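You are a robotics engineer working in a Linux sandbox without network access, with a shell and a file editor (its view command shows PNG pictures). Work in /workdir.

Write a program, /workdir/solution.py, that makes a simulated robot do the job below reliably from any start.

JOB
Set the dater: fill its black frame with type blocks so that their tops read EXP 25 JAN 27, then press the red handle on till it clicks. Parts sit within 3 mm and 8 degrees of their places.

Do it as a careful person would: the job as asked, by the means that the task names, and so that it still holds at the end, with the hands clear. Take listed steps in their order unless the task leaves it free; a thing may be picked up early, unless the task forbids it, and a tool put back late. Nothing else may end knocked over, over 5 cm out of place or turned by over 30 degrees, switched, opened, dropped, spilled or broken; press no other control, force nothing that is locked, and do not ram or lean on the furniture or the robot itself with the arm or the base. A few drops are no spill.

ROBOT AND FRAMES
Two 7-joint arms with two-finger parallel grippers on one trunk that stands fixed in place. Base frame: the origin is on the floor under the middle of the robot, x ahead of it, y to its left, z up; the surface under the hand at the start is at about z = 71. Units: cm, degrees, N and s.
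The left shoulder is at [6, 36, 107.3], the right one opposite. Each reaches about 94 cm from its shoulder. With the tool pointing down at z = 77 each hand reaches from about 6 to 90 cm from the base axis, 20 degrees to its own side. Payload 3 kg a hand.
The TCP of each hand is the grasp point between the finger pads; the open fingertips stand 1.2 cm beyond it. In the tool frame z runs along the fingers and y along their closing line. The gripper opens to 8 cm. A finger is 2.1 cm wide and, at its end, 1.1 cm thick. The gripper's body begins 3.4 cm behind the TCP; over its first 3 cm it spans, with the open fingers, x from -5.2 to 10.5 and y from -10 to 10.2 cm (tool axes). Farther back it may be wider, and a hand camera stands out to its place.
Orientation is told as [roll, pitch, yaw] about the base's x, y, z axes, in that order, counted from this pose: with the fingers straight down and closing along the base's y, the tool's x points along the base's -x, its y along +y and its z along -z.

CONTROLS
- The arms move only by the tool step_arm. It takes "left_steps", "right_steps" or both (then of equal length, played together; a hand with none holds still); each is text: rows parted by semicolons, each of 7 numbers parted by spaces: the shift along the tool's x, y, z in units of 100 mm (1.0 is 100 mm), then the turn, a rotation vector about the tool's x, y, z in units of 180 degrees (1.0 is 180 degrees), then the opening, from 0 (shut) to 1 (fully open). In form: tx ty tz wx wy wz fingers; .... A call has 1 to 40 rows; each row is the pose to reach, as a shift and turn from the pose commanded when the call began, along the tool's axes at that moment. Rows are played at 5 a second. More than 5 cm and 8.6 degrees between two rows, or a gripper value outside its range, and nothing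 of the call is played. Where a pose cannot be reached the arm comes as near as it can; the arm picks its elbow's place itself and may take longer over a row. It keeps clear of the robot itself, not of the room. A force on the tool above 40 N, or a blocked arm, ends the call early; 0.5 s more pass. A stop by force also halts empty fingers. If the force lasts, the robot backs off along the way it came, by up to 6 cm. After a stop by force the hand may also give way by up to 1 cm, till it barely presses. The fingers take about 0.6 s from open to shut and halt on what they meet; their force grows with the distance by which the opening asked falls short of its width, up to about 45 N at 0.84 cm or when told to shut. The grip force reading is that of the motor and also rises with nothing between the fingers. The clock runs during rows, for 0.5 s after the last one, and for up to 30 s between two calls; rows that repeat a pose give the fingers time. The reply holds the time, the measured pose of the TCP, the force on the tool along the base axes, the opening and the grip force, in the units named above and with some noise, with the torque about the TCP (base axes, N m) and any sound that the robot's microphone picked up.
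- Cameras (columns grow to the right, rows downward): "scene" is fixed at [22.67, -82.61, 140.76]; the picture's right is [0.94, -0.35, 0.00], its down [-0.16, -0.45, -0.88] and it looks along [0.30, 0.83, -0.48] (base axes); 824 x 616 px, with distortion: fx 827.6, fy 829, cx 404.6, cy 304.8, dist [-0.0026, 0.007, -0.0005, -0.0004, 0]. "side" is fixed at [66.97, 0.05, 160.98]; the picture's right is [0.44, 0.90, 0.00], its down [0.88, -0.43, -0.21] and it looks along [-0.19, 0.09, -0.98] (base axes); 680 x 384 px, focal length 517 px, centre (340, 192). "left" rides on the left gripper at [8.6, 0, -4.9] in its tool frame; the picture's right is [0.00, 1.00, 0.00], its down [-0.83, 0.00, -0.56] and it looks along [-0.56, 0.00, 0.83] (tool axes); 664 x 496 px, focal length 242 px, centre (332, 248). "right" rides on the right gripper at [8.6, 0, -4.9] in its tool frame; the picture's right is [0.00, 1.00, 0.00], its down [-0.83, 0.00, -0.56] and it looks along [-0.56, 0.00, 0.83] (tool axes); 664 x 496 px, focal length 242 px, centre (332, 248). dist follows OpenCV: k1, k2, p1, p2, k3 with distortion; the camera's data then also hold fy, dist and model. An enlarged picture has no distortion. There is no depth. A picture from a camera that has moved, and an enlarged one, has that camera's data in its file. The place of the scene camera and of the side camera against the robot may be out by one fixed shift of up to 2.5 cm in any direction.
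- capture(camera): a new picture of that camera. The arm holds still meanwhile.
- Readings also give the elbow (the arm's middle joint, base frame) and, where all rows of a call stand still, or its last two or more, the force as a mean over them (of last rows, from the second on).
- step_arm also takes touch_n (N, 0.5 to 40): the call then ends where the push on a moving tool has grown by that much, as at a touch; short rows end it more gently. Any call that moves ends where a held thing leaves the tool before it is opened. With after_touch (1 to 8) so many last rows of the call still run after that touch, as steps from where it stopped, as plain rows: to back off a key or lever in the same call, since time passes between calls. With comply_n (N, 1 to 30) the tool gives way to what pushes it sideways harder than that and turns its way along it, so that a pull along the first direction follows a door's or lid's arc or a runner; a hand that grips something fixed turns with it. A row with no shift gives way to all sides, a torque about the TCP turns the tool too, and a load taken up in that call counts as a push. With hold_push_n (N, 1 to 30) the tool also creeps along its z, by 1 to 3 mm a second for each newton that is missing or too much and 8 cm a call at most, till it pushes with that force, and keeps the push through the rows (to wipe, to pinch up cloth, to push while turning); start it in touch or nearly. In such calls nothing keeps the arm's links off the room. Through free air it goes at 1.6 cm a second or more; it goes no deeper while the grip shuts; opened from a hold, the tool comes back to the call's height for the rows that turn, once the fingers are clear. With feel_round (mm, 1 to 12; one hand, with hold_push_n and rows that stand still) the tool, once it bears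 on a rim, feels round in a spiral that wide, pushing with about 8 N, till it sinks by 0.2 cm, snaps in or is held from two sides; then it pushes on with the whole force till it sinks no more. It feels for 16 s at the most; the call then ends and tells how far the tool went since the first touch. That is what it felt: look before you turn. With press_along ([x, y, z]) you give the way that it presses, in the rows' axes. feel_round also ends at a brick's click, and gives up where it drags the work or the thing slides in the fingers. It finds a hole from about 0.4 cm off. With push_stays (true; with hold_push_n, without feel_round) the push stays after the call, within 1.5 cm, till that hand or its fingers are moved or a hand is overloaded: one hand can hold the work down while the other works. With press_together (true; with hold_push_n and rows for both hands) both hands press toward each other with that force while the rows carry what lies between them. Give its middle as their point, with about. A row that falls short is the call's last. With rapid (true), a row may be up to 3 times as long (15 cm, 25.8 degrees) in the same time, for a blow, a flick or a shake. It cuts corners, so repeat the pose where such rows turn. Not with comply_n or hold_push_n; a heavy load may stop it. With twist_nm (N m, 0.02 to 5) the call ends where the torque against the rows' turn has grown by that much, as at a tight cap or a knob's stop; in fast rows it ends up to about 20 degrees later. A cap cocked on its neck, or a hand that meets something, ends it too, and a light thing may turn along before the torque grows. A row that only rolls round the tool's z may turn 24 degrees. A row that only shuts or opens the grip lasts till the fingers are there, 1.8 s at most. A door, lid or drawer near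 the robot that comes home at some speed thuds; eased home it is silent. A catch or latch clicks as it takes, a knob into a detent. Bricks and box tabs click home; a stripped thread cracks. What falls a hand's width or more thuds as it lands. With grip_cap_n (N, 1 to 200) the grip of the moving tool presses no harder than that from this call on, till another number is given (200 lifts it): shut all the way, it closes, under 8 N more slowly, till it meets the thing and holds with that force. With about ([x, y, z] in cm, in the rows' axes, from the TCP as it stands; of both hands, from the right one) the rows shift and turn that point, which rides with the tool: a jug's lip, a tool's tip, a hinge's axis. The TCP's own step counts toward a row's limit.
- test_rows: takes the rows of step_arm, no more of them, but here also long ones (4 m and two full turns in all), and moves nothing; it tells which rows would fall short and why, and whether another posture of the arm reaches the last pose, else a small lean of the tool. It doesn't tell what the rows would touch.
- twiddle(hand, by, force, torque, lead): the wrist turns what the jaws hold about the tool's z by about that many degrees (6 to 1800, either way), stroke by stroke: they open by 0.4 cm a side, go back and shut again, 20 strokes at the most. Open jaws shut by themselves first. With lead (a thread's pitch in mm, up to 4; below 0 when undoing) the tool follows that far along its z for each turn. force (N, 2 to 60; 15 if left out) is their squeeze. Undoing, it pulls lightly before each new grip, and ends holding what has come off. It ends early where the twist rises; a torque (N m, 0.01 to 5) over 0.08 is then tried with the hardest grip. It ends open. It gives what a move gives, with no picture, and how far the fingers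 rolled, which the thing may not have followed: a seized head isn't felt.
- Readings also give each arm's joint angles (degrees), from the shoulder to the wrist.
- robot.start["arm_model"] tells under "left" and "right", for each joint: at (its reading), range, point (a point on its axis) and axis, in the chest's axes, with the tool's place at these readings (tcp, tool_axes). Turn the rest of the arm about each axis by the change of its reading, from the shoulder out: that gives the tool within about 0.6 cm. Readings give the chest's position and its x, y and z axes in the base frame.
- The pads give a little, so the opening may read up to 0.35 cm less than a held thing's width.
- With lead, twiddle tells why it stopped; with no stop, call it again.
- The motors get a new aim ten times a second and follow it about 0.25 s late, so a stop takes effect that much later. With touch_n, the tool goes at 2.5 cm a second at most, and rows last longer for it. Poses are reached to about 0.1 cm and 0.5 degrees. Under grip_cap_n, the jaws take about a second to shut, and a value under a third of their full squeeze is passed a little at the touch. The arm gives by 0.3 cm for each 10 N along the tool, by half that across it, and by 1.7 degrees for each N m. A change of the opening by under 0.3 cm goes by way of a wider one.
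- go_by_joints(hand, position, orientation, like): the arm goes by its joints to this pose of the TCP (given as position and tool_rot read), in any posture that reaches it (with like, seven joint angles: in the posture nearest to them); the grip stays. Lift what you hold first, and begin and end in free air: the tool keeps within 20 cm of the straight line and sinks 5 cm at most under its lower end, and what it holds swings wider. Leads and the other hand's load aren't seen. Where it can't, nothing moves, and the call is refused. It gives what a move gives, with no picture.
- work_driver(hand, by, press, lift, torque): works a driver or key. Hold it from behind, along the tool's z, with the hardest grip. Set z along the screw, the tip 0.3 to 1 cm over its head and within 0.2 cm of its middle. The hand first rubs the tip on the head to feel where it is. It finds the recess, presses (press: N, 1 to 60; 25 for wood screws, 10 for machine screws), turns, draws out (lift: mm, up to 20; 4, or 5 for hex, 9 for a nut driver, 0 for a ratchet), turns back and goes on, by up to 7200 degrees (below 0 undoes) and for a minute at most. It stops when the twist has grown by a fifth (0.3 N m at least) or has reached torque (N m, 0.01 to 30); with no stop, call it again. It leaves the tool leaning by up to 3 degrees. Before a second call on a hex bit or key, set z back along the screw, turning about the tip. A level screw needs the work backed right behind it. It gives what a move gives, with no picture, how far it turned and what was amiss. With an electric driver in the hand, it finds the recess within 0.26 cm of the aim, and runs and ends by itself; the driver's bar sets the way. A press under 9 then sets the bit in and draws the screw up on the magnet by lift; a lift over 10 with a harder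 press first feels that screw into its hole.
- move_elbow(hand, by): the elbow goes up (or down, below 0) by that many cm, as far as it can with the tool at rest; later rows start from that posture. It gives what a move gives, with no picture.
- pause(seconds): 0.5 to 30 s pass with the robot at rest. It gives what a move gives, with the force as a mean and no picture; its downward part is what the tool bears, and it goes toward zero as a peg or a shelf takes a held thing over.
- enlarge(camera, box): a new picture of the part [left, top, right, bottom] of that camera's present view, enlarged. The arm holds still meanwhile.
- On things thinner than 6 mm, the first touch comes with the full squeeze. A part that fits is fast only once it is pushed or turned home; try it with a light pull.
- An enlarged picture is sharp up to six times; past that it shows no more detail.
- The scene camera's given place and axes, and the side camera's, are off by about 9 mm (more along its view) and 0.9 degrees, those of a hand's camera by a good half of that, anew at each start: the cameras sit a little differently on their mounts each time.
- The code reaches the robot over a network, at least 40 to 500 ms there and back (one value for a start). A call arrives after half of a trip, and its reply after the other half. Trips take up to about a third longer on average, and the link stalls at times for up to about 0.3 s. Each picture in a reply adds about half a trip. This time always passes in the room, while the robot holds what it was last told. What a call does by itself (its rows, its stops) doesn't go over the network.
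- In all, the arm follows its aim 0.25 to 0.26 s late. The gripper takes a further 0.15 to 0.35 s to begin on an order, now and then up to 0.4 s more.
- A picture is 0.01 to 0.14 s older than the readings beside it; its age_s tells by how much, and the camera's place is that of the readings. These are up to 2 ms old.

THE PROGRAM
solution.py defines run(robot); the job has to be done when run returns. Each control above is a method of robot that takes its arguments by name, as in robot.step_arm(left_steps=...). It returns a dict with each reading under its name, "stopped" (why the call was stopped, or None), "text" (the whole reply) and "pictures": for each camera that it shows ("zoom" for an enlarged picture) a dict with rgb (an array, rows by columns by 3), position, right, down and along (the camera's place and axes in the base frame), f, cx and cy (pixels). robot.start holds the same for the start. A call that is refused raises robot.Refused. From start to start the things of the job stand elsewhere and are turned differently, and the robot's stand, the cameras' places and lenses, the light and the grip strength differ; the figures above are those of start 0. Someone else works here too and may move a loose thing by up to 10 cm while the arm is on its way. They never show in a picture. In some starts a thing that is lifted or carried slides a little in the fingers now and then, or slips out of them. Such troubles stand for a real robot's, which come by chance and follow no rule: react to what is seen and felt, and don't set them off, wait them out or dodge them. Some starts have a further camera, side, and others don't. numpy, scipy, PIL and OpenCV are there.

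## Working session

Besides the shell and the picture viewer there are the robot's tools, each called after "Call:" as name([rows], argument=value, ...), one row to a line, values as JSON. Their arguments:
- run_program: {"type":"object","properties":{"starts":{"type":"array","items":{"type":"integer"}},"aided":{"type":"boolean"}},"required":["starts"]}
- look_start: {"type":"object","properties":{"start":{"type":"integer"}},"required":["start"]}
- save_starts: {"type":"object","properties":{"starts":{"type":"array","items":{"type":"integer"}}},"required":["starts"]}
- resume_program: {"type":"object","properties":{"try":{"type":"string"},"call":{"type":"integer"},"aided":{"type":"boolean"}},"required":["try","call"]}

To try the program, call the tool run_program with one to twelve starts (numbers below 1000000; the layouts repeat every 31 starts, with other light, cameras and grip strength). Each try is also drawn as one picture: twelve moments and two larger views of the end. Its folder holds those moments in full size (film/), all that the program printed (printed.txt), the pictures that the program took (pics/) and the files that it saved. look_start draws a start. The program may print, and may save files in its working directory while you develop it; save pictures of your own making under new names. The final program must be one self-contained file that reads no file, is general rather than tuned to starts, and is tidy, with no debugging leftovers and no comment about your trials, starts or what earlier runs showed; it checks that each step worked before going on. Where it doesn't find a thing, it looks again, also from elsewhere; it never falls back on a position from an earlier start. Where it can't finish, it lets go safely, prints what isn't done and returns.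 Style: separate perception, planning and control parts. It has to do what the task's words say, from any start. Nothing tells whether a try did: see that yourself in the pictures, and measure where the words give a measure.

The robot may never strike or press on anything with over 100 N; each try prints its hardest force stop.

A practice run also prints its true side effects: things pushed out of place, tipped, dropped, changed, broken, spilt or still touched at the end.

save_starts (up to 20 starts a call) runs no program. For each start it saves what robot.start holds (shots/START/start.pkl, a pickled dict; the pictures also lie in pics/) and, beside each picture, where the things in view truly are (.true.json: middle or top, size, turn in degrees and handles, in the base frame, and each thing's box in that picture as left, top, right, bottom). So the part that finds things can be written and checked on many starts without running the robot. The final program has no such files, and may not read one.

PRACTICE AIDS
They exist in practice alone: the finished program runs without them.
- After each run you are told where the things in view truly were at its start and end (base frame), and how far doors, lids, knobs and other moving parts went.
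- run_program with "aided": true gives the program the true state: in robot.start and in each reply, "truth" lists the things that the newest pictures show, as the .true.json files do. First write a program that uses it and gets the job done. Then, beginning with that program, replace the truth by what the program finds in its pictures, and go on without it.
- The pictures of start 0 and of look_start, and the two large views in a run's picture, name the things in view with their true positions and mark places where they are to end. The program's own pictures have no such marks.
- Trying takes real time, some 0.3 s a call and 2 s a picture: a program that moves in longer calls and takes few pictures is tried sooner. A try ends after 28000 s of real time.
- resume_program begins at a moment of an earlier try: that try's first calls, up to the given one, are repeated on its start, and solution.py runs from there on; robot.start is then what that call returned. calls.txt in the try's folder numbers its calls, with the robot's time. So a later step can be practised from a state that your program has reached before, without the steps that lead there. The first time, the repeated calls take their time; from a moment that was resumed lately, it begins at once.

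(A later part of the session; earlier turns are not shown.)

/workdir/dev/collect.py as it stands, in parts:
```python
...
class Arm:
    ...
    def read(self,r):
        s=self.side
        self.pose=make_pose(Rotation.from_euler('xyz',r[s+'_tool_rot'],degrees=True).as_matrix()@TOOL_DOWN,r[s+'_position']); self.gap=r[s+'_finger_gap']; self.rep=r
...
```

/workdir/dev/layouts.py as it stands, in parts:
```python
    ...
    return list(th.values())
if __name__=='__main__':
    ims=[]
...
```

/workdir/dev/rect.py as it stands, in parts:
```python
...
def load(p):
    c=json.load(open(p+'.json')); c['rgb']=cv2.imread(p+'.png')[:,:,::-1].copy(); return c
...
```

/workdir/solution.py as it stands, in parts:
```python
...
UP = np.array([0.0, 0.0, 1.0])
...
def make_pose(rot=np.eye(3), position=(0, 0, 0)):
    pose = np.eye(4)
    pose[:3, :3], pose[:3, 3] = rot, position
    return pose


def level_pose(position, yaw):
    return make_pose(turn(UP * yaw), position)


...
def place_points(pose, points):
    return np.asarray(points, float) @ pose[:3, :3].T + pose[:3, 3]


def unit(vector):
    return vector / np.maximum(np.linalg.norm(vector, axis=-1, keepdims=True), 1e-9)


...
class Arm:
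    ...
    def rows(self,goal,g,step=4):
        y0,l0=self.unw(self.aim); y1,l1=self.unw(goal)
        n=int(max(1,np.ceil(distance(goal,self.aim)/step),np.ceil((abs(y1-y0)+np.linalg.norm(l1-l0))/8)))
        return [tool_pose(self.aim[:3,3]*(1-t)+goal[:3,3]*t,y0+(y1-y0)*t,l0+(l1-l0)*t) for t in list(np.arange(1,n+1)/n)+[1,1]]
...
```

```bash
cd /workdir; cat runs/014_start11/log.txt; python3 - <<'E'
import pickle, numpy as np, cv2,sys
ims=[]
for s in (0,2,7,9,10,11,15,20):
    L,_=pickle.load(open(f'runs/014_start{s}/log.pkl','rb'))
    w=[e[1]['rgb'][:330] for e in L if e[0]=='wide']
    ims.append(np.hstack([w[0],w[2]]))
im=np.vstack([np.hstack(ims[i:i+2]) for i in range(0,8,2)])
cv2.imwrite('dev/t1.png',cv2.resize(im,None,fx=.72,fy=.72,interpolation=cv2.INTER_AREA)[:,:,::-1])
print({k:(v if k!='rgb' else v.shape) for k,v in L[1][1].items()})
E
```

```text
go [ 35. -40. 105.] err 0.09 0.00 None [-3.8, -47.8, -3.7, 163.0, -3.1, 64.7, -5.1]
go [ 55.6  20.8 100.4] err 0.02 0.00 None [12.5, -0.3, 4.5, 129.5, 0.0, 50.8, 17.1]
go [50.6  2.  98.1] err 0.05 0.00 None [23.3, 8.4, 14.3, 122.3, -2.7, 49.7, 39.3]
go [68.6 16.  98.1] err 0.09 0.00 None [11.9, 24.0, 6.6, 99.3, -3.2, 56.9, 19.7]
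go [65.8 -7.6 98.1] err 0.15 0.25 None [26.8, 40.6, 13.5, 73.2, -9.7, 67.2, 16.0]
go [ 57.7 -13.1  84.7] err 0.05 0.31 None [38.9, 39.5, 4.7, 100.5, 0.9, 25.2, 76.1]
go [ 54.  -12.4  88.6] err 0.04 0.14 None [28.2, 31.5, 16.5, 111.7, -22.6, 19.0, 15.8]
go [ 53.5 -16.9  84.2] err 0.05 0.11 None [28.3, 43.2, 23.3, 97.2, -47.3, 35.2, -53.8]
go [ 59.4 -17.4  87.7] err 0.04 0.34 None [26.2, 67.6, 41.1, 48.4, -35.7, 83.8, -159.0]
go [79.3 -2.2 87.1] err 6.72 44.44 None [26.1, 76.0, 21.9, 26.1, -21.4, 82.1, -53.8]
go [73.3  3.8 85.1] err 1.59 44.34 None [13.3, 56.6, 20.8, 65.7, -19.7, 63.3, -54.2]
go [75.3 -0.4 84.9] err 3.50 44.66 None [19.0, 58.3, 18.1, 61.9, -17.3, 64.5, -35.2]
go [70.4 -4.9 79. ] err 5.96 44.44 None [12.7, 52.6, 24.7, 84.9, -25.6, 50.2, -67.3]
go [61.9  0.2 79. ] err 7.77 44.34 None [16.1, 39.0, 10.7, 105.3, -11.0, 38.9, -3.0]
go [ 56.6 -12.   79.4] err 16.03 44.58 None [-3.9, 36.2, 39.1, 121.6, -37.7, 37.7, -117.7]
go [ 62.4 -14.6  79.4] err 15.01 44.58 None [3.4, 43.1, 37.9, 109.3, -37.5, 43.4, -116.3]
go [ 54.6 -22.5  79.4] err 23.12 44.58 None [3.9, 33.7, 41.0, 126.6, -38.2, 35.4, -106.1]
{'position': array([ 42.11,   2.14, 102.89]), 'right': array([-5.e-04,  1.e+00, -4.e-04]), 'down': array([8.279e-01, 6.000e-04, 5.609e-01]), 'along': array([ 5.609e-01, -1.000e-04, -8.279e-01]), 'f': 629.8, 'cx': 629.3, 'cy': 644.0, 'age_s': 0.132, 'rgb': (496, 664, 3)}
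```

View /workdir/dev/t1.png

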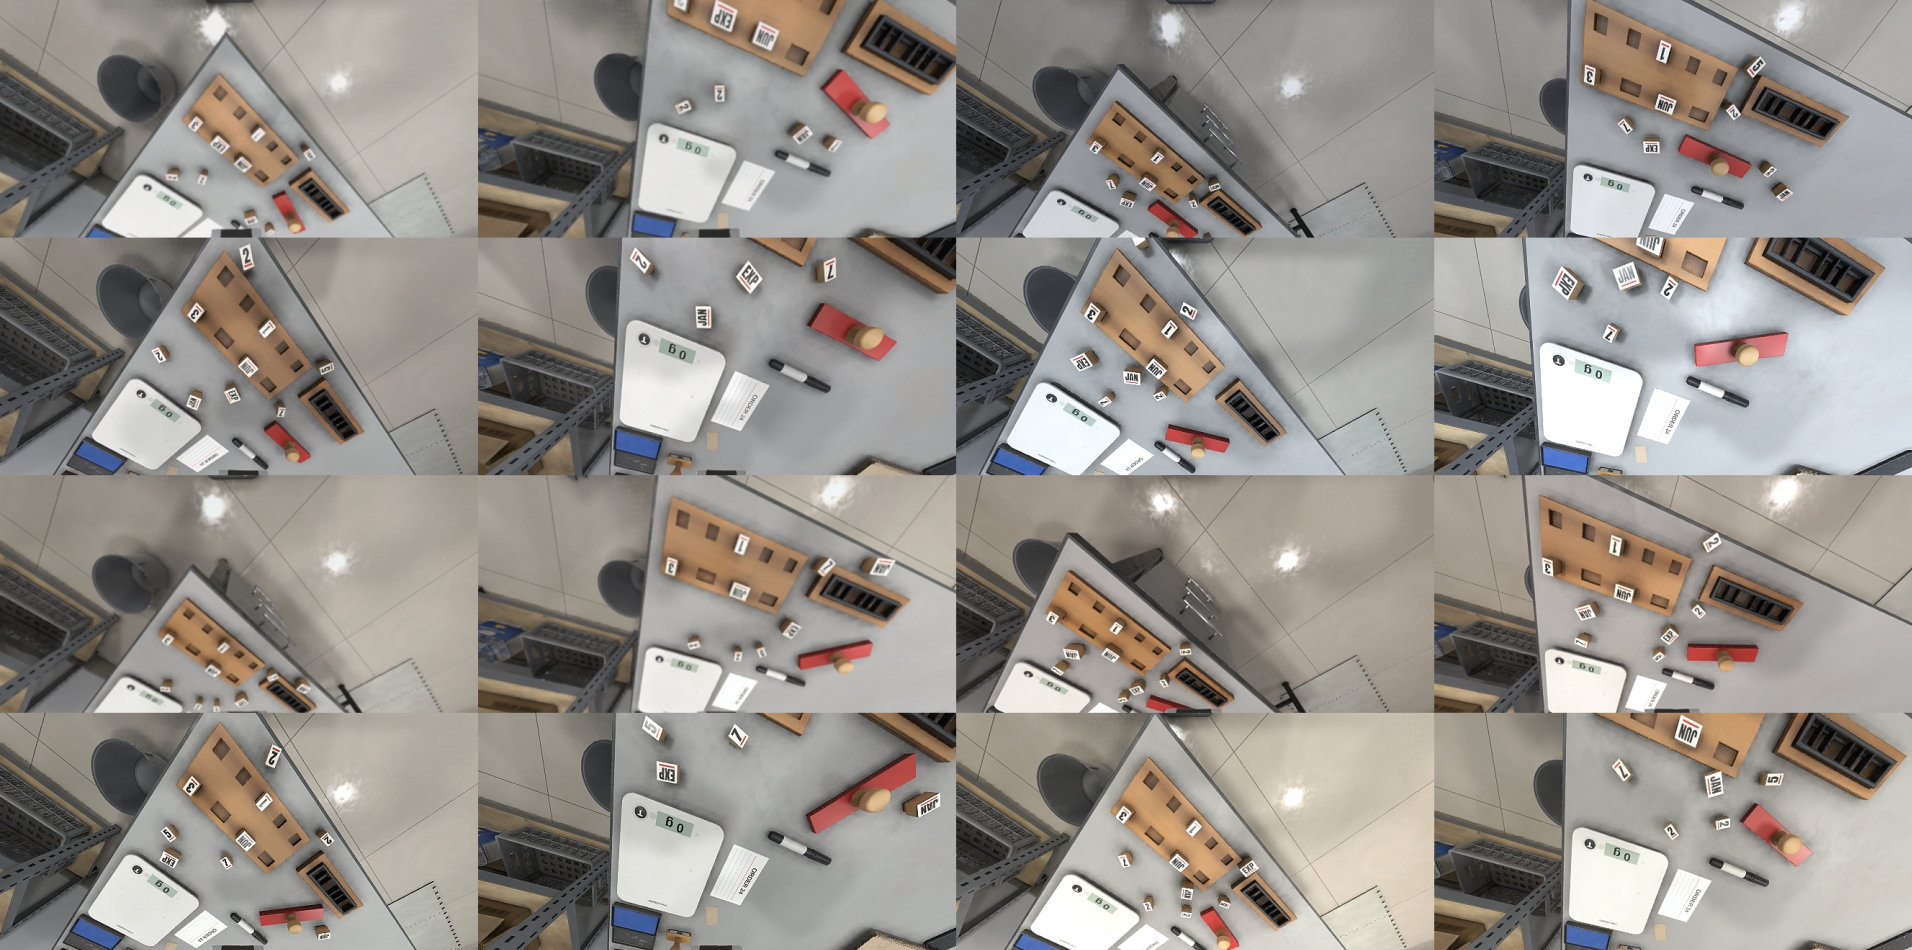

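```bash
cd /workdir; cat > dev/mkglyph.py <<'E'
import pickle, numpy as np, cv2
L=pickle.load(open('runs/004_start0/log.pkl','rb'))
N={'exp':'EXP','two':'2','five':'5','jan':'JAN','seven':'7','one':'1','jun':'JUN','three':'3'}
S=200; out={}; ims=[]
for n,r,_ in L:
    if not n.startswith('label'): continue
    name=N[n.split()[1]]; im=r['pictures']['zoom']['rgb'].astype(np.float32); w=2.8 if len(name)>1 else 1.4
    red=im[...,0]-im[...,1]*2+im[...,2]
    k,lab,st,ce=cv2.connectedComponentsWithStats((red>60).astype(np.uint8))
    i=min((i for i in range(1,k) if st[i,4]>300),key=lambda i:np.hypot(*(ce[i]-[332,248]))); bar=ce[i]
    mn=im.min(2); ring=(cv2.dilate((lab==i).astype(np.uint8),np.ones((15,15)))>0)&~(cv2.dilate((lab==i).astype(np.uint8),np.ones((9,9)))>0)
    white=np.median(im[ring],0)
    d=np.linalg.norm(im/im.sum(2,keepdims=True)-white/white.sum(),axis=2)
    m=((mn>white.min()*.82)&(d<(0.02 if name!='7' else .012))).astype(np.uint8); m=cv2.morphologyEx(m,cv2.MORPH_OPEN,np.ones((3,3)))
    cs,_=cv2.findContours(m,cv2.RETR_EXTERNAL,cv2.CHAIN_APPROX_NONE)
    c=[c for c in cs if cv2.pointPolygonTest(c,tuple(map(float,bar)),False)>0][0]
    h=cv2.convexHull(c)
    for e in np.arange(2,40):
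        q=cv2.approxPolyDP(h,e,True)[:,0].astype(float)
        if len(q)==4: break
    P=c[:,0].astype(float); lines=[]
    for j in range(4):
        a,b=q[j],q[(j+1)%4]; t=(P-a)@(b-a)/((b-a)@(b-a)); nn=np.array([b[1]-a[1],a[0]-b[0]]); nn/=np.linalg.norm(nn)
        s=P[(t>.12)&(t<.88)&(abs((P-a)@nn)<8)]; vx,vy,x,y=cv2.fitLine(s.astype(np.float32),cv2.DIST_HUBER,0,.01,.01).ravel()
        nn=np.array([vy,-vx]); nn*=np.sign(nn@([x,y]-q.mean(0))); lines.append([*nn,-nn@[x,y]-.5])
    q=np.array([np.cross(lines[j-1],lines[j]) for j in range(4)]); q=q[:,:2]/q[:,2:]
    u,v=q[1]-q[0],q[2]-q[1]
    if u[0]*v[1]-u[1]*v[0]<0: q=q[::-1]
    j=np.argmin([np.linalg.norm((q[j]+q[(j+1)%4])/2-bar) for j in range(4)]); q=np.roll(q,2-j,0)
    H=cv2.getPerspectiveTransform(np.float32([[0,0],[w*S,0],[w*S,2.2*S],[0,2.2*S]])+19.5,np.float32(q))
    t=cv2.warpPerspective(im,H,(int(w*S)+40,int(2.2*S)+40),flags=cv2.WARP_INVERSE_MAP|cv2.INTER_CUBIC)
    out.setdefault(name,[]).append(t); ims.append(t)
    p=r['pictures']['zoom']; K=np.array([[p['f'],0,p['cx']-.5],[0,p['f'],p['cy']-.5],[0,0,1]])
    ok,rv,tv=cv2.solvePnP(np.array([[-w/2,1.1,0],[w/2,1.1,0],[w/2,-1.1,0],[-w/2,-1.1,0]]),q,K,None,flags=cv2.SOLVEPNP_IPPE)
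    print(name,np.round(np.array([p['right'],p['down'],p['along']]).T@tv[:,0]+p['position'],2))
pickle.dump(out,open('dev/rectified.pkl','wb'))
cv2.imwrite('dev/t1.png',cv2.resize(np.clip(np.hstack(ims),0,255).astype(np.uint8),None,fx=.5,fy=.5,interpolation=cv2.INTER_AREA)[:,:,::-1])
E
python3 dev/mkglyph.py
```

```text
EXP [54.56 -1.28 73.84]
2 [62.25 -5.45 73.35]
5 [57.   15.33 73.36]
JAN [74.56  4.86 73.49]
2 [ 61.5  -11.49  73.43]Traceback (most recent call last):
  File "/workdir/dev/mkglyph.py", line 24, in <module>
    s=P[(t>.12)&(t<.88)&(abs((P-a)@nn)<8)]; vx,vy,x,y=cv2.fitLine(s.astype(np.float32),cv2.DIST_HUBER,0,.01,.01).ravel()
                                                      ~~~~~~~~~~~^^^^^^^^^^^^^^^^^^^^^^^^^^^^^^^^^^^^^^^^^^^^^^^
cv2.error: OpenCV(4.12.0) /io/opencv/modules/imgproc/src/linefit.cpp:50: error: (-215:Assertion failed) count > 0 in function 'fitLine2D_wods'
```

View /workdir/dev/t1.png

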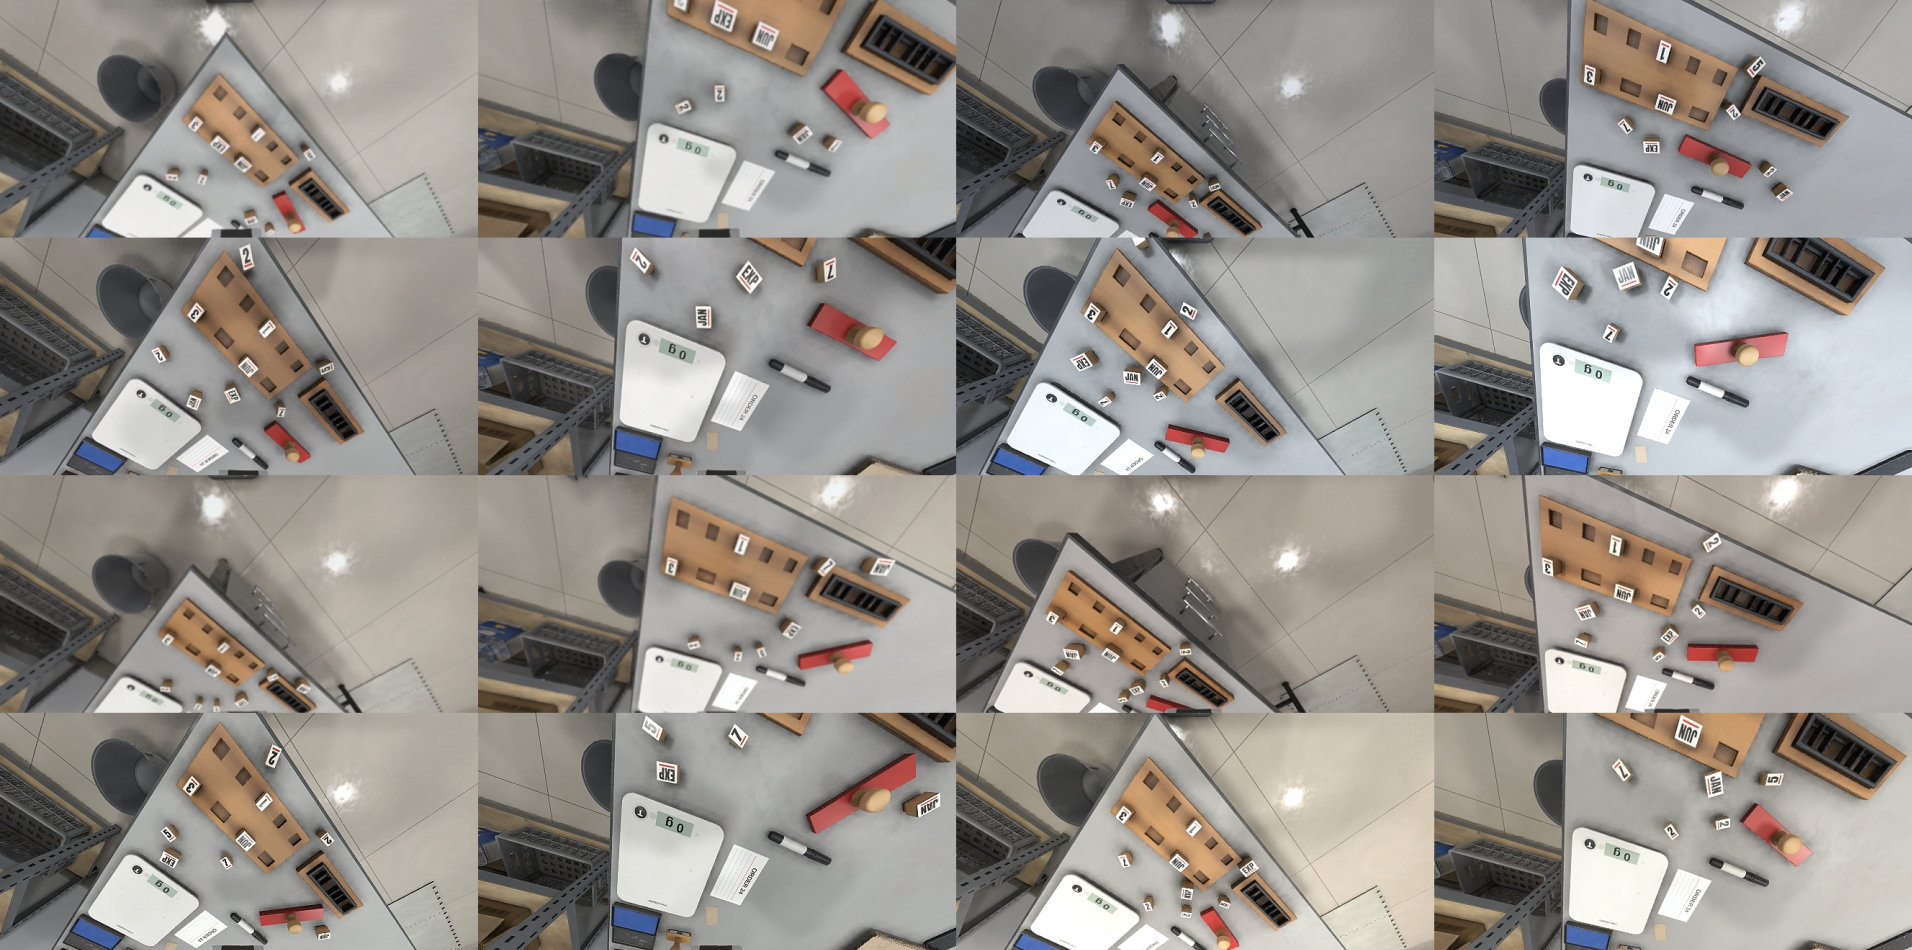

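```bash
cd /workdir; python3 - <<'E'
s=open('dev/mkglyph.py').read()
s=s.replace("    P=c[:,0].astype(float); lines=[]","""    P=c[:,0].astype(float); lines=[]
    if name=='7': q=np.array([(345,118),(415,188),(267,300),(197,232)],float)
    g=cv2.GaussianBlur(mn,(0,0),1); P=[]
    for j in range(4):
        a,b=q[j],q[(j+1)%4]; nn=np.array([b[1]-a[1],a[0]-b[0]]); nn/=np.linalg.norm(nn); nn*=np.sign(nn@(a-q.mean(0)))
        o=np.arange(-6,6.01,.25)
        for t in np.linspace(.12,.88,30):
            pts=(a+(b-a)*t+o[:,None]*nn).astype(np.float32); v=cv2.remap(g,pts[None,:,0],pts[None,:,1],cv2.INTER_LINEAR)[0]
            P.append(a+(b-a)*t+nn*o[2+np.argmax(v[:-4]-v[4:])])
    P=np.array(P)""").replace("-nn@[x,y]-.5]","-nn@[x,y]]")
open('dev/mkglyph.py','w').write(s)
E
python3 dev/mkglyph.py
```

```text
EXP [54.55 -1.28 73.87]
2 [62.24 -5.45 73.37]
5 [56.98 15.33 73.43]
JAN [74.56  4.87 73.49]
2 [ 61.5  -11.49  73.45]
7 [79.15  9.95 73.37]
1 [52.78  5.43 73.86]
JUN [58.66  2.8  73.9 ]
3 [50.79 -5.05 73.84]
```

View /workdir/dev/t1.png

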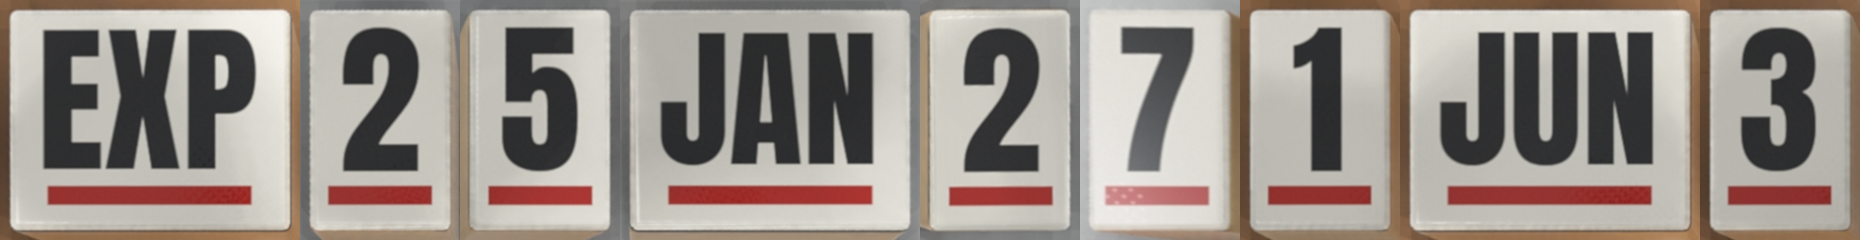

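```bash
cd /workdir; cat > dev/poly.py <<'E'
import pickle, numpy as np, cv2, textwrap, sys
def polys(t,w,S=200,pad=20):
    g=t[...,1].astype(np.float32)
    hi=cv2.GaussianBlur(cv2.dilate(g,np.ones((71,71))),(0,0),8); lo=cv2.GaussianBlur(cv2.erode(g[:int(pad+1.7*S)],np.ones((61,61))),(0,0),8)
    k=int(pad+1.7*S); m=(g[:k]<(hi[:k]+lo)/2)&(hi[:k]-lo>40); m[:pad+20]=0; m[:,:pad+25]=0; m[:,-pad-25:]=0
    return outline(m,w,S,pad)
def outline(m,w,S,pad):
    m=cv2.resize(m.astype(np.uint8),None,fx=4,fy=4,interpolation=cv2.INTER_NEAREST); m=(cv2.GaussianBlur(m.astype(np.float32),(0,0),3)>.5).astype(np.uint8)
    cs,_=cv2.findContours(m,cv2.RETR_LIST,cv2.CHAIN_APPROX_NONE); out=[]
    for c in sorted(cs,key=lambda c:c[:,0,0].min()):
        if cv2.contourArea(c)<.008*(4*S)**2: continue
        q=(cv2.approxPolyDP(c,.014*S*4,True)[:,0]+.5)/4-pad
        out.append(np.c_[q[:,0]/S-w/2,1.1-q[:,1]/S])
    return out
def write(G):
    s='GLYPHS = {\n'
    for n,P in G.items():
        t=' / '.join(' '.join('%d,%d'%tuple(np.round(p*100)) for p in q) for q in P)
        s+='    "%s": """\n%s""",\n'%(n,textwrap.fill(t,88,initial_indent=' '*8,subsequent_indent=' '*8,break_on_hyphens=False))
    open('/workdir/src/glyphs.txt','w').write(s+'}\n'); print(len(s))
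if __name__=='__main__':
    R=pickle.load(open('dev/rectified.pkl','rb'))
    write({n:polys(np.mean(t,0),2.8 if len(n)>1 else 1.4) for n,t in R.items()})
E
python3 dev/poly.py; cat src/glyphs.txt | head -20
cat > src/b_things.py <<'E'

# ======================================================================================
# The parts. A pose is that of the middle of the top face: x along the text, z up.
# ======================================================================================

TABLE_GUESS = 71.0
BLOCK_DEPTH, BLOCK_HEIGHT, BLOCK_BODY = 2.2, 3.0, 2.2
BAR_Y, BAR_THICKNESS = -0.755, 0.185

# The outlines of the type on the blocks' tops, in tenths of a millimetre.
#GLYPHS#


def block_width(text):
    return 2.8 if len(text) > 1 else 1.4


def bar_length(width):
    return 2.035 if width > 2 else 1.035

E
cat > src/c_labels.py <<'E'

# ======================================================================================
# Perception
# ======================================================================================


class Mount:
    """How a hand camera truly sits, as against the place that its pictures tell."""

    def __init__(self):
        self.error = np.eye(4)


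class View:
    """One picture of a hand camera."""

    def __init__(self, picture, mount):
        self.rgb = np.asarray(picture["rgb"], np.float32)
        self.mount = mount
        axes = np.column_stack([picture["right"], picture["down"], picture["along"]])
        self.told = make_pose(Rotation.from_matrix(axes).as_matrix(), picture["position"])
        self.f = float(picture["f"])
        self.centre = np.array([picture["cx"], picture["cy"]], float) - 0.5
        self.size = np.array(self.rgb.shape[1::-1])

    @property
    def pose(self):
        return self.told @ self.mount.error

    def project(self, points):
        pose = self.pose
        local = (np.asarray(points) - pose[:3, 3]) @ pose[:3, :3]
        return self.f * local[..., :2] / np.maximum(local[..., 2:], 1e-3) + self.centre

    def holds(self, pixels, margin=0):
        return np.all((pixels >= margin) & (pixels <= self.size - 1 - margin), axis=-1)

    def on_plane(self, pixels, height):
        """The points at this height that these pixels show."""
        pose = self.pose
        flat = (np.asarray(pixels, float) - self.centre) / self.f
        rays = flat @ pose[:3, :2].T + pose[:3, 2]
        return pose[:3, 3] + rays * (height - pose[2, 3]) / np.minimum(rays[..., 2:], -1e-3)

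    def redness(self):
        red, green, blue = cv2.split(cv2.GaussianBlur(self.rgb, (0, 0), 0.7))
        return (red - 2 * green + blue) / (red + green + blue + 30)


def sample(image, pixels):
    pixels = np.asarray(pixels, np.float32)
    return cv2.remap(image, pixels, None, cv2.INTER_LINEAR, borderMode=cv2.BORDER_REPLICATE)


def through(homography, points):
    mapped = points @ homography[:, :2].T + homography[:, 2]
    return mapped[..., :2] / mapped[..., 2:]


def standardised(rows):
    return unit(rows - rows.mean(axis=-1, keepdims=True))


# ---- Type blocks ---------------------------------------------------------------------


@dataclass
class Sighting:
    """A block's top in one picture: its text and the pixels of its key points."""

    view: View
    text: str
    pixels: np.ndarray
    misfit: float

    @property
    def resolution(self):
        """Pixels to the cm, in the direction that has the fewest."""
        points = key_points(self.text)[:, :2]
        linear = np.linalg.lstsq(points - points.mean(0), self.pixels, rcond=None)[0]
        return np.linalg.svd(linear)[1][-1]


def key_points(text):
    x = bar_length(block_width(text)) / 2
    return np.array([[-x, 0.9, 0], [x, 0.9, 0], [x, -0.85, 0], [-x, -0.85, 0]])


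@lru_cache(None)
def label_grid(width, step):
    x, y = int((width / 2 - 0.08) / step), int((BLOCK_DEPTH / 2 - 0.08) / step)
    return np.stack(np.meshgrid(np.arange(-x, x + 1), np.arange(-y, y + 1)), axis=-1) * step


@lru_cache(None)
def label_print(text, step, blur):
    """The type and the red bar on the label's grid, each from 0 to 1."""
    half = bar_length(block_width(text)) / 2
    low, high = BAR_Y - BAR_THICKNESS / 2, BAR_Y + BAR_THICKNESS / 2
    bar = [np.array([[-half, low], [half, low], [half, high], [-half, high]])]
    glyph = [np.array([pair.split(",") for pair in outline.split()], float) / 100
             for outline in GLYPHS[text].split("/")]
    layers = []
    for outlines in (glyph, bar):
        canvas = np.zeros((800, 800), np.uint8)
        cv2.fillPoly(canvas, [np.int32(np.round((line * 200 + 400) * 16)) for line in outlines],
                     1, shift=4)
        soft = cv2.GaussianBlur(np.float32(canvas), (0, 0), blur * 200)
        layers.append(sample(soft, label_grid(block_width(text), step) * 200 + 400))
    return layers


@lru_cache(None)
def slant_trials(width):
    """Maps from a label to the axes of its bar, for all the slants it may be seen at."""
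    maps = np.array([[[1, ratio * shear, -BAR_Y * ratio * shear],
                      [0, ratio, -BAR_Y * ratio], [0, 0, 1]]
                     for ratio in np.geomspace(0.33, 2.7, 19)
                     for shear in np.linspace(-1.3, 1.3, 23)])
    points = label_grid(width, 0.1).reshape(-1, 2)
    return maps, np.array([through(each, points) for each in maps])


def red_bars(view):
    """The middle and the length, as a vector, of each narrow red patch."""
    redness = view.redness()
    redness -= np.clip(np.median(redness), -0.03, 0.03)
    bars = []
    for level in (0.12, 0.06, 0.22):
        _, patches, stats, middles = cv2.connectedComponentsWithStats(np.uint8(redness > level))
        areas = stats[:, cv2.CC_STAT_AREA]
        for index in [i for i in np.argsort(-areas) if i > 0 and 12 <= areas[i] < 12000][:30]:
            spread, axes = np.linalg.eigh(np.cov(np.nonzero(patches == index)[::-1]))
            span, middle = axes[:, 1] * np.sqrt(12 * spread[1]), middles[index]
            length = np.linalg.norm(span)
            known = any(np.linalg.norm(middle - other) < 0.1 * length
                        and abs(np.linalg.norm(reach) / length - 1) < 0.1 for other, reach in bars)
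            if spread[1] > 2.5 * spread[0] and not known:
                bars.append((middle, span))
    return bars


def smoothed(grey, homography, blur):
    """The picture, blurred by about that many cm of the label."""
    scale = np.sqrt(abs(np.linalg.det(homography[:2, :2]))) / abs(homography[2, 2])
    return cv2.GaussianBlur(grey, (0, 0), float(np.clip(scale * blur, 0.3, 12)))


def guess_labels(grey, middle, span):
    """The likeliest texts above a red bar, each with a rough map into the picture."""
    best = {}
    for width, sign in product((1.4, 2.8), (1, -1)):
        x = sign * span / bar_length(width)
        bar_axes = np.array([[x[0], x[1], middle[0]], [x[1], -x[0], middle[1]], [0, 0, 1]])
        maps, points = slant_trials(width)
        seen = standardised(sample(smoothed(grey, bar_axes, 0.05), through(bar_axes, points)))
        for text in (text for text in GLYPHS if block_width(text) == width):
            scores = seen @ standardised(-sum(label_print(text, 0.1, 0.07)).ravel())
            if scores.max() > best.get(text, (0.55,))[0]:
                best[text] = scores.max(), bar_axes @ maps[scores.argmax()]
    ranked = sorted(best, key=lambda text: -best[text][0])
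    return [(text, best[text][1]) for text in ranked[:3]]


def align_label(grey, text, homography, step, blur, freedoms):
    """Fits the print to the picture, allowing for uneven light and for blur.

    Returns the map from label to picture and the share of the contrast left unexplained.
    """
    grid = label_grid(block_width(text), step)
    glyph, bar = label_print(text, step, blur)
    dy, dx = np.gradient(glyph + bar, step)
    (dxy, dxx), dyy = np.gradient(dx, step), np.gradient(dy, step, axis=0)
    x, y = grid[..., 0], grid[..., 1]
    radial = dx * x + dy * y
    light = [np.ones_like(x), x, y, x * x, x * y, y * y]
    paint = [glyph, bar, glyph * x, glyph * y, bar * x, dxx, dxy, dyy, np.hypot(dx, dy)]
    motion = [dx * x, dx * y, dx, dy * x, dy * y, dy, -radial * x, -radial * y][:freedoms]
    terms = np.stack(paint + light + motion, axis=-1).reshape(x.size, -1)
    solver = np.linalg.pinv(terms)
    image = smoothed(grey, homography, 0.6 * blur)
    for _ in range(12):
        seen = sample(image, through(homography, grid)).ravel()
        weights = solver @ seen
        if weights[0] > -3:
            return homography, 1.0
        change = np.zeros(9)
        change[:freedoms] = weights[-freedoms:] / weights[0]
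        size = np.abs(change).max()
        change *= min(1.0, 0.15 / max(size, 1e-9))
        homography = homography @ np.linalg.inv(np.eye(3) + change.reshape(3, 3))
        if size < 3e-4:
            break
    printed = terms[:, :len(paint)] @ weights[:len(paint)]
    return homography, np.std(seen - terms @ weights) / np.std(printed) + size


def read_labels(view):
    """All the block tops that a picture shows."""
    grey = np.ascontiguousarray(view.rgb[..., 1])
    found = []
    for middle, span in red_bars(view):
        if any(cv2.pointPolygonTest(np.float32(each.pixels), tuple(middle), True) > -2
               for each in found):
            continue
        trials = []
        for text, homography in guess_labels(grey, middle, span):
            homography, misfit = align_label(grey, text, homography, 0.07, 0.09, 6)
            if misfit < 0.45:
                homography, misfit = align_label(grey, text, homography, 0.03, 0.05, 8)
                pixels = through(homography, key_points(text)[:, :2])
                trials.append(Sighting(view, text, pixels, misfit))
        best = min(trials, key=lambda each: each.misfit, default=None)
        if best and best.misfit < 0.25 and view.holds(best.pixels, 2).all():
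            found.append(best)
    return found


def label_pose(sighting, likely_up=UP):
    """The pose of a block from one sighting of its top."""
    view, points = sighting.view, key_points(sighting.text)
    lens = np.array([[view.f, 0, view.centre[0]], [0, view.f, view.centre[1]], [0, 0, 1]])
    _, turns, shifts, _ = cv2.solvePnPGeneric(points, sighting.pixels, lens, None,
                                              flags=cv2.SOLVEPNP_IPPE)
    poses = []
    for start in zip(turns, shifts):
        rvec, shift = cv2.solvePnPRefineLM(points, sighting.pixels, lens, None, *start)
        poses.append(view.pose @ make_pose(cv2.Rodrigues(rvec)[0], shift.ravel()))

    def cost(pose):
        miss = view.project(place_points(pose, points)) - sighting.pixels
        return np.sum(miss ** 2) / 0.3 ** 2 + 4 * (1 - pose[:3, 2] @ likely_up)

    return min(poses, key=cost)

E
cat > dev/build.py <<'E'
import glob,sys
def text():
    s=''.join(open(f).read() for f in sorted(glob.glob('/workdir/src/[a-z]_*.py')))
    return s.replace('#GLYPHS#\n',open('/workdir/src/glyphs.txt').read())
def module():
    import types; open('/workdir/dev/sol.py','w').write(text()); sys.path.insert(0,'/workdir/dev'); import sol; return sol
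if __name__=='__main__':
    s=text()
    if len(sys.argv)>1: s+=''.join(open(f).read() for f in sys.argv[1:])
    open('/workdir/solution.py','w').write(s); compile(s,'solution.py','exec'); print(len(s.split('\n')),'lines')
E
cat > dev/t_labels.py <<'E'
import sys,pickle,time; sys.path.insert(0,'/workdir/dev'); import build; S=build.module(); import numpy as np
N={'exp':'EXP','two':'2','five':'5','jan':'JAN','seven':'7','one':'1','jun':'JUN','three':'3'}
ALL={}
for s in map(int,sys.argv[1:]):
    L,th=pickle.load(open(f'/workdir/runs/014_start{s}/log.pkl','rb'))
    B=[(N[t['name'].split()[0]],np.array(t['centre'])+[0,0,1.5],t['yaw']) for t in th if 'block' in t['name']]
    m=S.Mount(); t0=time.time(); cnt=np.zeros(len(B),int); exp=cnt*0; bad=[]; mis=[]; miss=[]; ALL[s]=[]
    for k,(n,p,T,_) in enumerate(L):
        if n=='wide': continue
        v=S.View(p,m); got=set()
        for g in S.read_labels(v):
            c=v.on_plane(g.pixels.mean(0),74.2); i=np.argmin([np.linalg.norm((b[1]-c)[:2]) for b in B])
            if B[i][0]!=g.text or np.linalg.norm((B[i][1]-c)[:2])>2: bad.append((k,g.text,B[i][0],round(g.misfit,2),round(g.resolution)))
            else: cnt[i]+=n=='survey'; mis.append(g.misfit); got.add(i); ALL[s].append((k,n,i,g))
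        for i,b in enumerate(B):
            if i not in got and v.holds(v.project(S.place_points(S.level_pose(b[1],b[2]),S.key_points(b[0])*1.6)),10).all(): miss.append((k,n[:4],b[0]))
    print(s,'t %.1f'%(time.time()-t0),cnt,'misfit',np.round(np.percentile(mis,[10,50,90,100]),2),'bad',bad,'miss',miss)
    pickle.dump((ALL[s],B),open(f'/workdir/dev/sight{s}.pkl','wb'))
E
python3 dev/t_labels.py 0 2 7 9 10 11 15 20
```

```text
2172
GLYPHS = {
    "EXP": """
        -105,89 -106,-48 -50,-48 -50,-23 -77,-23 -79,-21 -78,9 -53,12 -53,35 -78,37
        -79,62 -52,64 -52,89 / -40,90 -29,22 -44,-48 -16,-47 -7,1 2,-48 28,-48 14,23
        26,89 0,89 -7,46 -15,89 / 39,90 39,-48 64,-48 65,5 67,7 87,8 98,16 105,35 104,63
        99,78 89,87 81,90 / 67,65 75,63 79,54 77,36 70,30 66,31 65,63""",
    "2": """
        -16,89 -27,82 -33,71 -36,50 -36,36 -7,36 -6,58 0,66 5,64 9,60 9,46 6,34 0,22
        -31,-22 -35,-36 -36,-50 37,-51 37,-25 1,-25 0,-23 34,27 39,48 37,69 30,81 18,89
        8,92""",
    "5": """
        -33,92 -34,90 -34,20 -33,18 -10,18 -5,28 -2,30 3,29 8,19 8,-15 4,-23 -2,-25
        -8,-19 -9,3 -36,3 -37,2 -37,-23 -35,-32 -27,-43 -14,-49 6,-51 17,-48 28,-40
        34,-27 37,-3 36,27 30,42 19,51 3,53 -7,48 -8,64 -7,66 33,67 33,91""",
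    "JAN": """
        -116,92 -121,91 -124,87 -122,42 -120,38 -118,38 -121,42 -120,87 / -47,87 -71,86
        -71,-15 -73,-19 -78,-21 -83,-16 -84,18 -109,17 -109,-16 -106,-28 -100,-37
        -89,-43 -72,-45 -60,-41 -51,-32 -46,-21 -45,85 / -25,87 -38,-43 -15,-44 -12,-24
        3,-22 5,-25 7,-43 29,-44 30,-42 18,86 / -5,63 -2,56 2,-1 0,-3 -10,-1 / 40,87
        39,85 39,-43 64,-43 65,15 78,-43 101,-44 103,-42 103,85 101,87 78,86 77,29 65,86""",
0 t 21.7 [2 4 2 3 3 2 0 2 3] misfit [0.05 0.07 0.11 0.18] bad [] miss [(4, 'surv', '1'), (21, 'hand', '7'), (26, 'pre ', '2')]
2 t 17.0 [2 2 3 2 6 3 2 3 2] misfit [0.06 0.08 0.13 0.14] bad [] miss [(18, 'cali', '3'), (22, 'pre ', '5')]
7 t 20.0 [3 3 2 2 0 3 1 1 1] misfit [0.06 0.07 0.1  0.21] bad [] miss [(18, 'cali', '3'), (24, 'pre ', '5'), (28, 'pre ', 'JUN')]
9 t 18.7 [3 3 0 1 1 2 1 1 1] misfit [0.06 0.09 0.13 0.2 ] bad [] miss [(11, 'surv', 'JAN'), (22, 'pre ', 'EXP'), (23, 'pre ', '2'), (24, 'pre ', '5'), (26, 'pre ', '2')]
10 t 12.2 [2 2 2 2 2 4 3 2 5] misfit [0.05 0.07 0.1  0.17] bad [] miss [(16, 'cali', '2'), (16, 'cali', '5'), (22, 'pre ', 'JAN')]
11 t 14.2 [3 4 2 2 3 2 2 3 2] misfit [0.06 0.09 0.1  0.14] bad [] miss [(18, 'cali', '3'), (21, 'hand', '5')]
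15 t 18.9 [2 2 3 2 1 3 2 1 1] misfit [0.07 0.09 0.13 0.23] bad [] miss [(15, 'cali', '1'), (16, 'cali', '5'), (23, 'pre ', '2'), (24, 'pre ', '5')]
20 t 20.9 [2 6 3 2 5 2 4 2 2] misfit [0.06 0.08 0.11 0.19] bad [] miss [(6, 'surv', 'JAN'), (16, 'cali', 'JAN'), (25, 'pre ', 'JAN'), (29, 'pre ', 'JUN'), (30, 'pre ', '3')]
```

```bash
cd /workdir; cat > dev/t_miss.py <<'E'
import sys,pickle,time; sys.path.insert(0,'/workdir/dev'); import build; S=build.module(); import numpy as np, cv2
ims=[]
for s in (0,2,7,9,10,11,15,20):
    L,th=pickle.load(open(f'/workdir/runs/014_start{s}/log.pkl','rb')); A,B=pickle.load(open(f'/workdir/dev/sight{s}.pkl','rb'))
    for k,(n,p,T,_) in enumerate(L):
        if n=='wide': continue
        v=S.View(p,S.Mount())
        for i,b in enumerate(B):
            px=v.project(S.place_points(S.level_pose(b[1],b[2]),S.key_points(b[0])*1.6))
            if not any(a[0]==k and a[2]==i for a in A) and v.holds(px,10).all():
                r=np.ptp(px,axis=0).max()*.8; g=np.stack(np.meshgrid(*[np.linspace(-r,r,150)]*2),-1)+px.mean(0)
                im=np.uint8(S.sample(v.rgb,g))[:,:,::-1].copy(); cv2.putText(im,f'{s}/{k} {b[0]}',(2,14),0,.5,(0,255,255),1); ims.append(im)
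while len(ims)%10: ims.append(ims[0]*0)
cv2.imwrite('dev/t1.png',np.vstack([np.hstack(ims[i:i+10]) for i in range(0,len(ims),10)]))
E
python3 dev/t_miss.py
```

```text
(no output)
```

View /workdir/dev/t1.png

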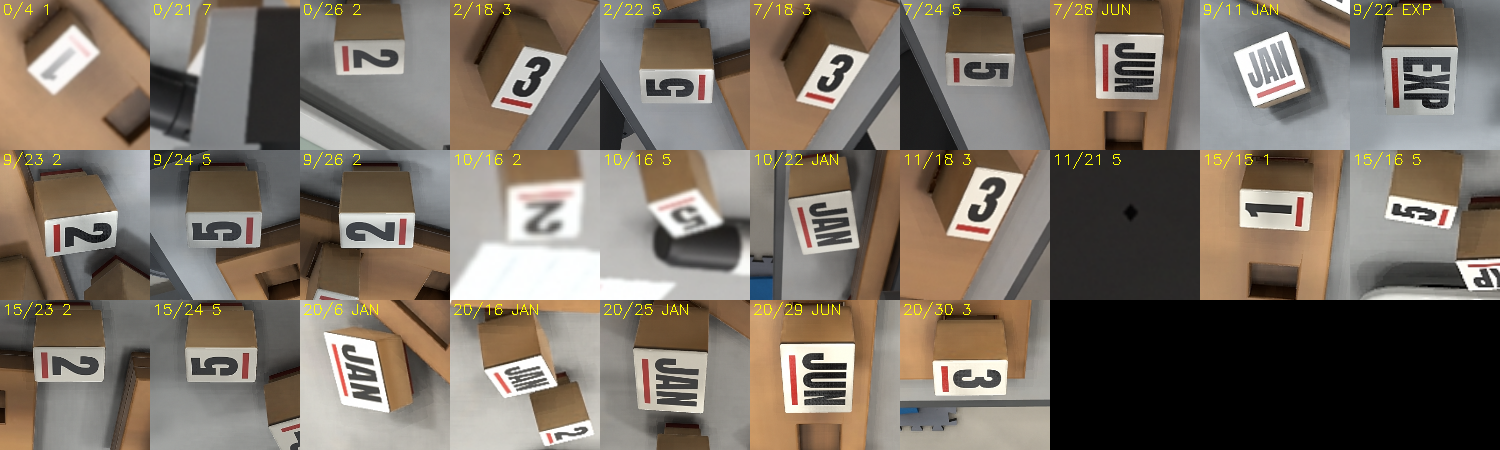

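```bash
cd /workdir; cat > dev/t_dbg.py <<'E'
import sys,pickle,time; sys.path.insert(0,'/workdir/dev'); import build; S=build.module(); import numpy as np, cv2
for s,k in ((0,26),(2,18),(7,28),(9,22),(9,11),(15,15),(20,25),(20,6)):
    L,th=pickle.load(open(f'/workdir/runs/014_start{s}/log.pkl','rb')); A,B=pickle.load(open(f'/workdir/dev/sight{s}.pkl','rb'))
    v=S.View(L[k][1],S.Mount()); grey=np.ascontiguousarray(v.rgb[...,1])
    for i,b in enumerate(B):
        px=v.project(S.place_points(S.level_pose(b[1],b[2]),S.key_points(b[0])*1.6))
        if not any(a[0]==k and a[2]==i for a in A) and v.holds(px,10).all():
            for m,sp in S.red_bars(v):
                if np.linalg.norm(m-px.mean(0))<np.ptp(px,axis=0).max()*.6:
                    o=[]
                    for t,H in S.guess_labels(grey,m,sp):
                        H,a=S.align_label(grey,t,H,.07,.09,6); H,c=S.align_label(grey,t,H,.03,.05,8); o.append((t,round(float(a),2),round(float(c),2)))
                    print(s,k,b[0],np.round(m),np.round(sp),o)
E
python3 dev/t_dbg.py
```

```text
0 26 2 [275. 221.] [ 3. 50.] [('2', 0.47, 0.08), ('7', 1.13, 0.93), ('3', 0.85, 0.6)]
2 18 3 [547. 267.] [-29.  -6.] [('3', 0.48, 0.07), ('5', 0.83, 0.59), ('2', 0.85, 0.81)]
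2 18 3 [523. 197.] [-20.  38.] []
7 28 JUN [303. 230.] [ 1. 98.] [('JUN', 0.49, 0.14), ('JAN', 0.68, 0.48), ('5', 1.22, 1.01)]
9 22 EXP [279. 266.] [  5. 104.] [('EXP', 0.46, 0.1), ('JAN', 1.3, 0.85), ('5', 2.37, 1.53)]
9 11 JAN [469. 165.] [-51.  19.] [('JAN', 0.53, 0.1), ('JUN', 0.66, 0.38), ('EXP', 1.0, 1.37)]
15 15 1 [512. 318.] [-3. 33.] [('1', 0.45, 0.1), ('7', 0.37, 0.42), ('3', 0.43, 0.59)]
20 25 JAN [269. 260.] [ 6. 91.] [('JAN', 0.54, 0.13), ('JUN', 0.59, 0.41), ('EXP', 3.05, 1.37)]
20 25 JAN [344. 354.] [-68.  -3.] []
20 6 JAN [205. 265.] [14. 58.] [('JAN', 0.48, 0.1), ('JUN', 0.69, 0.42), ('EXP', 1.87, 1.29)]
20 6 JAN [283. 263.] [10. 57.] []
```

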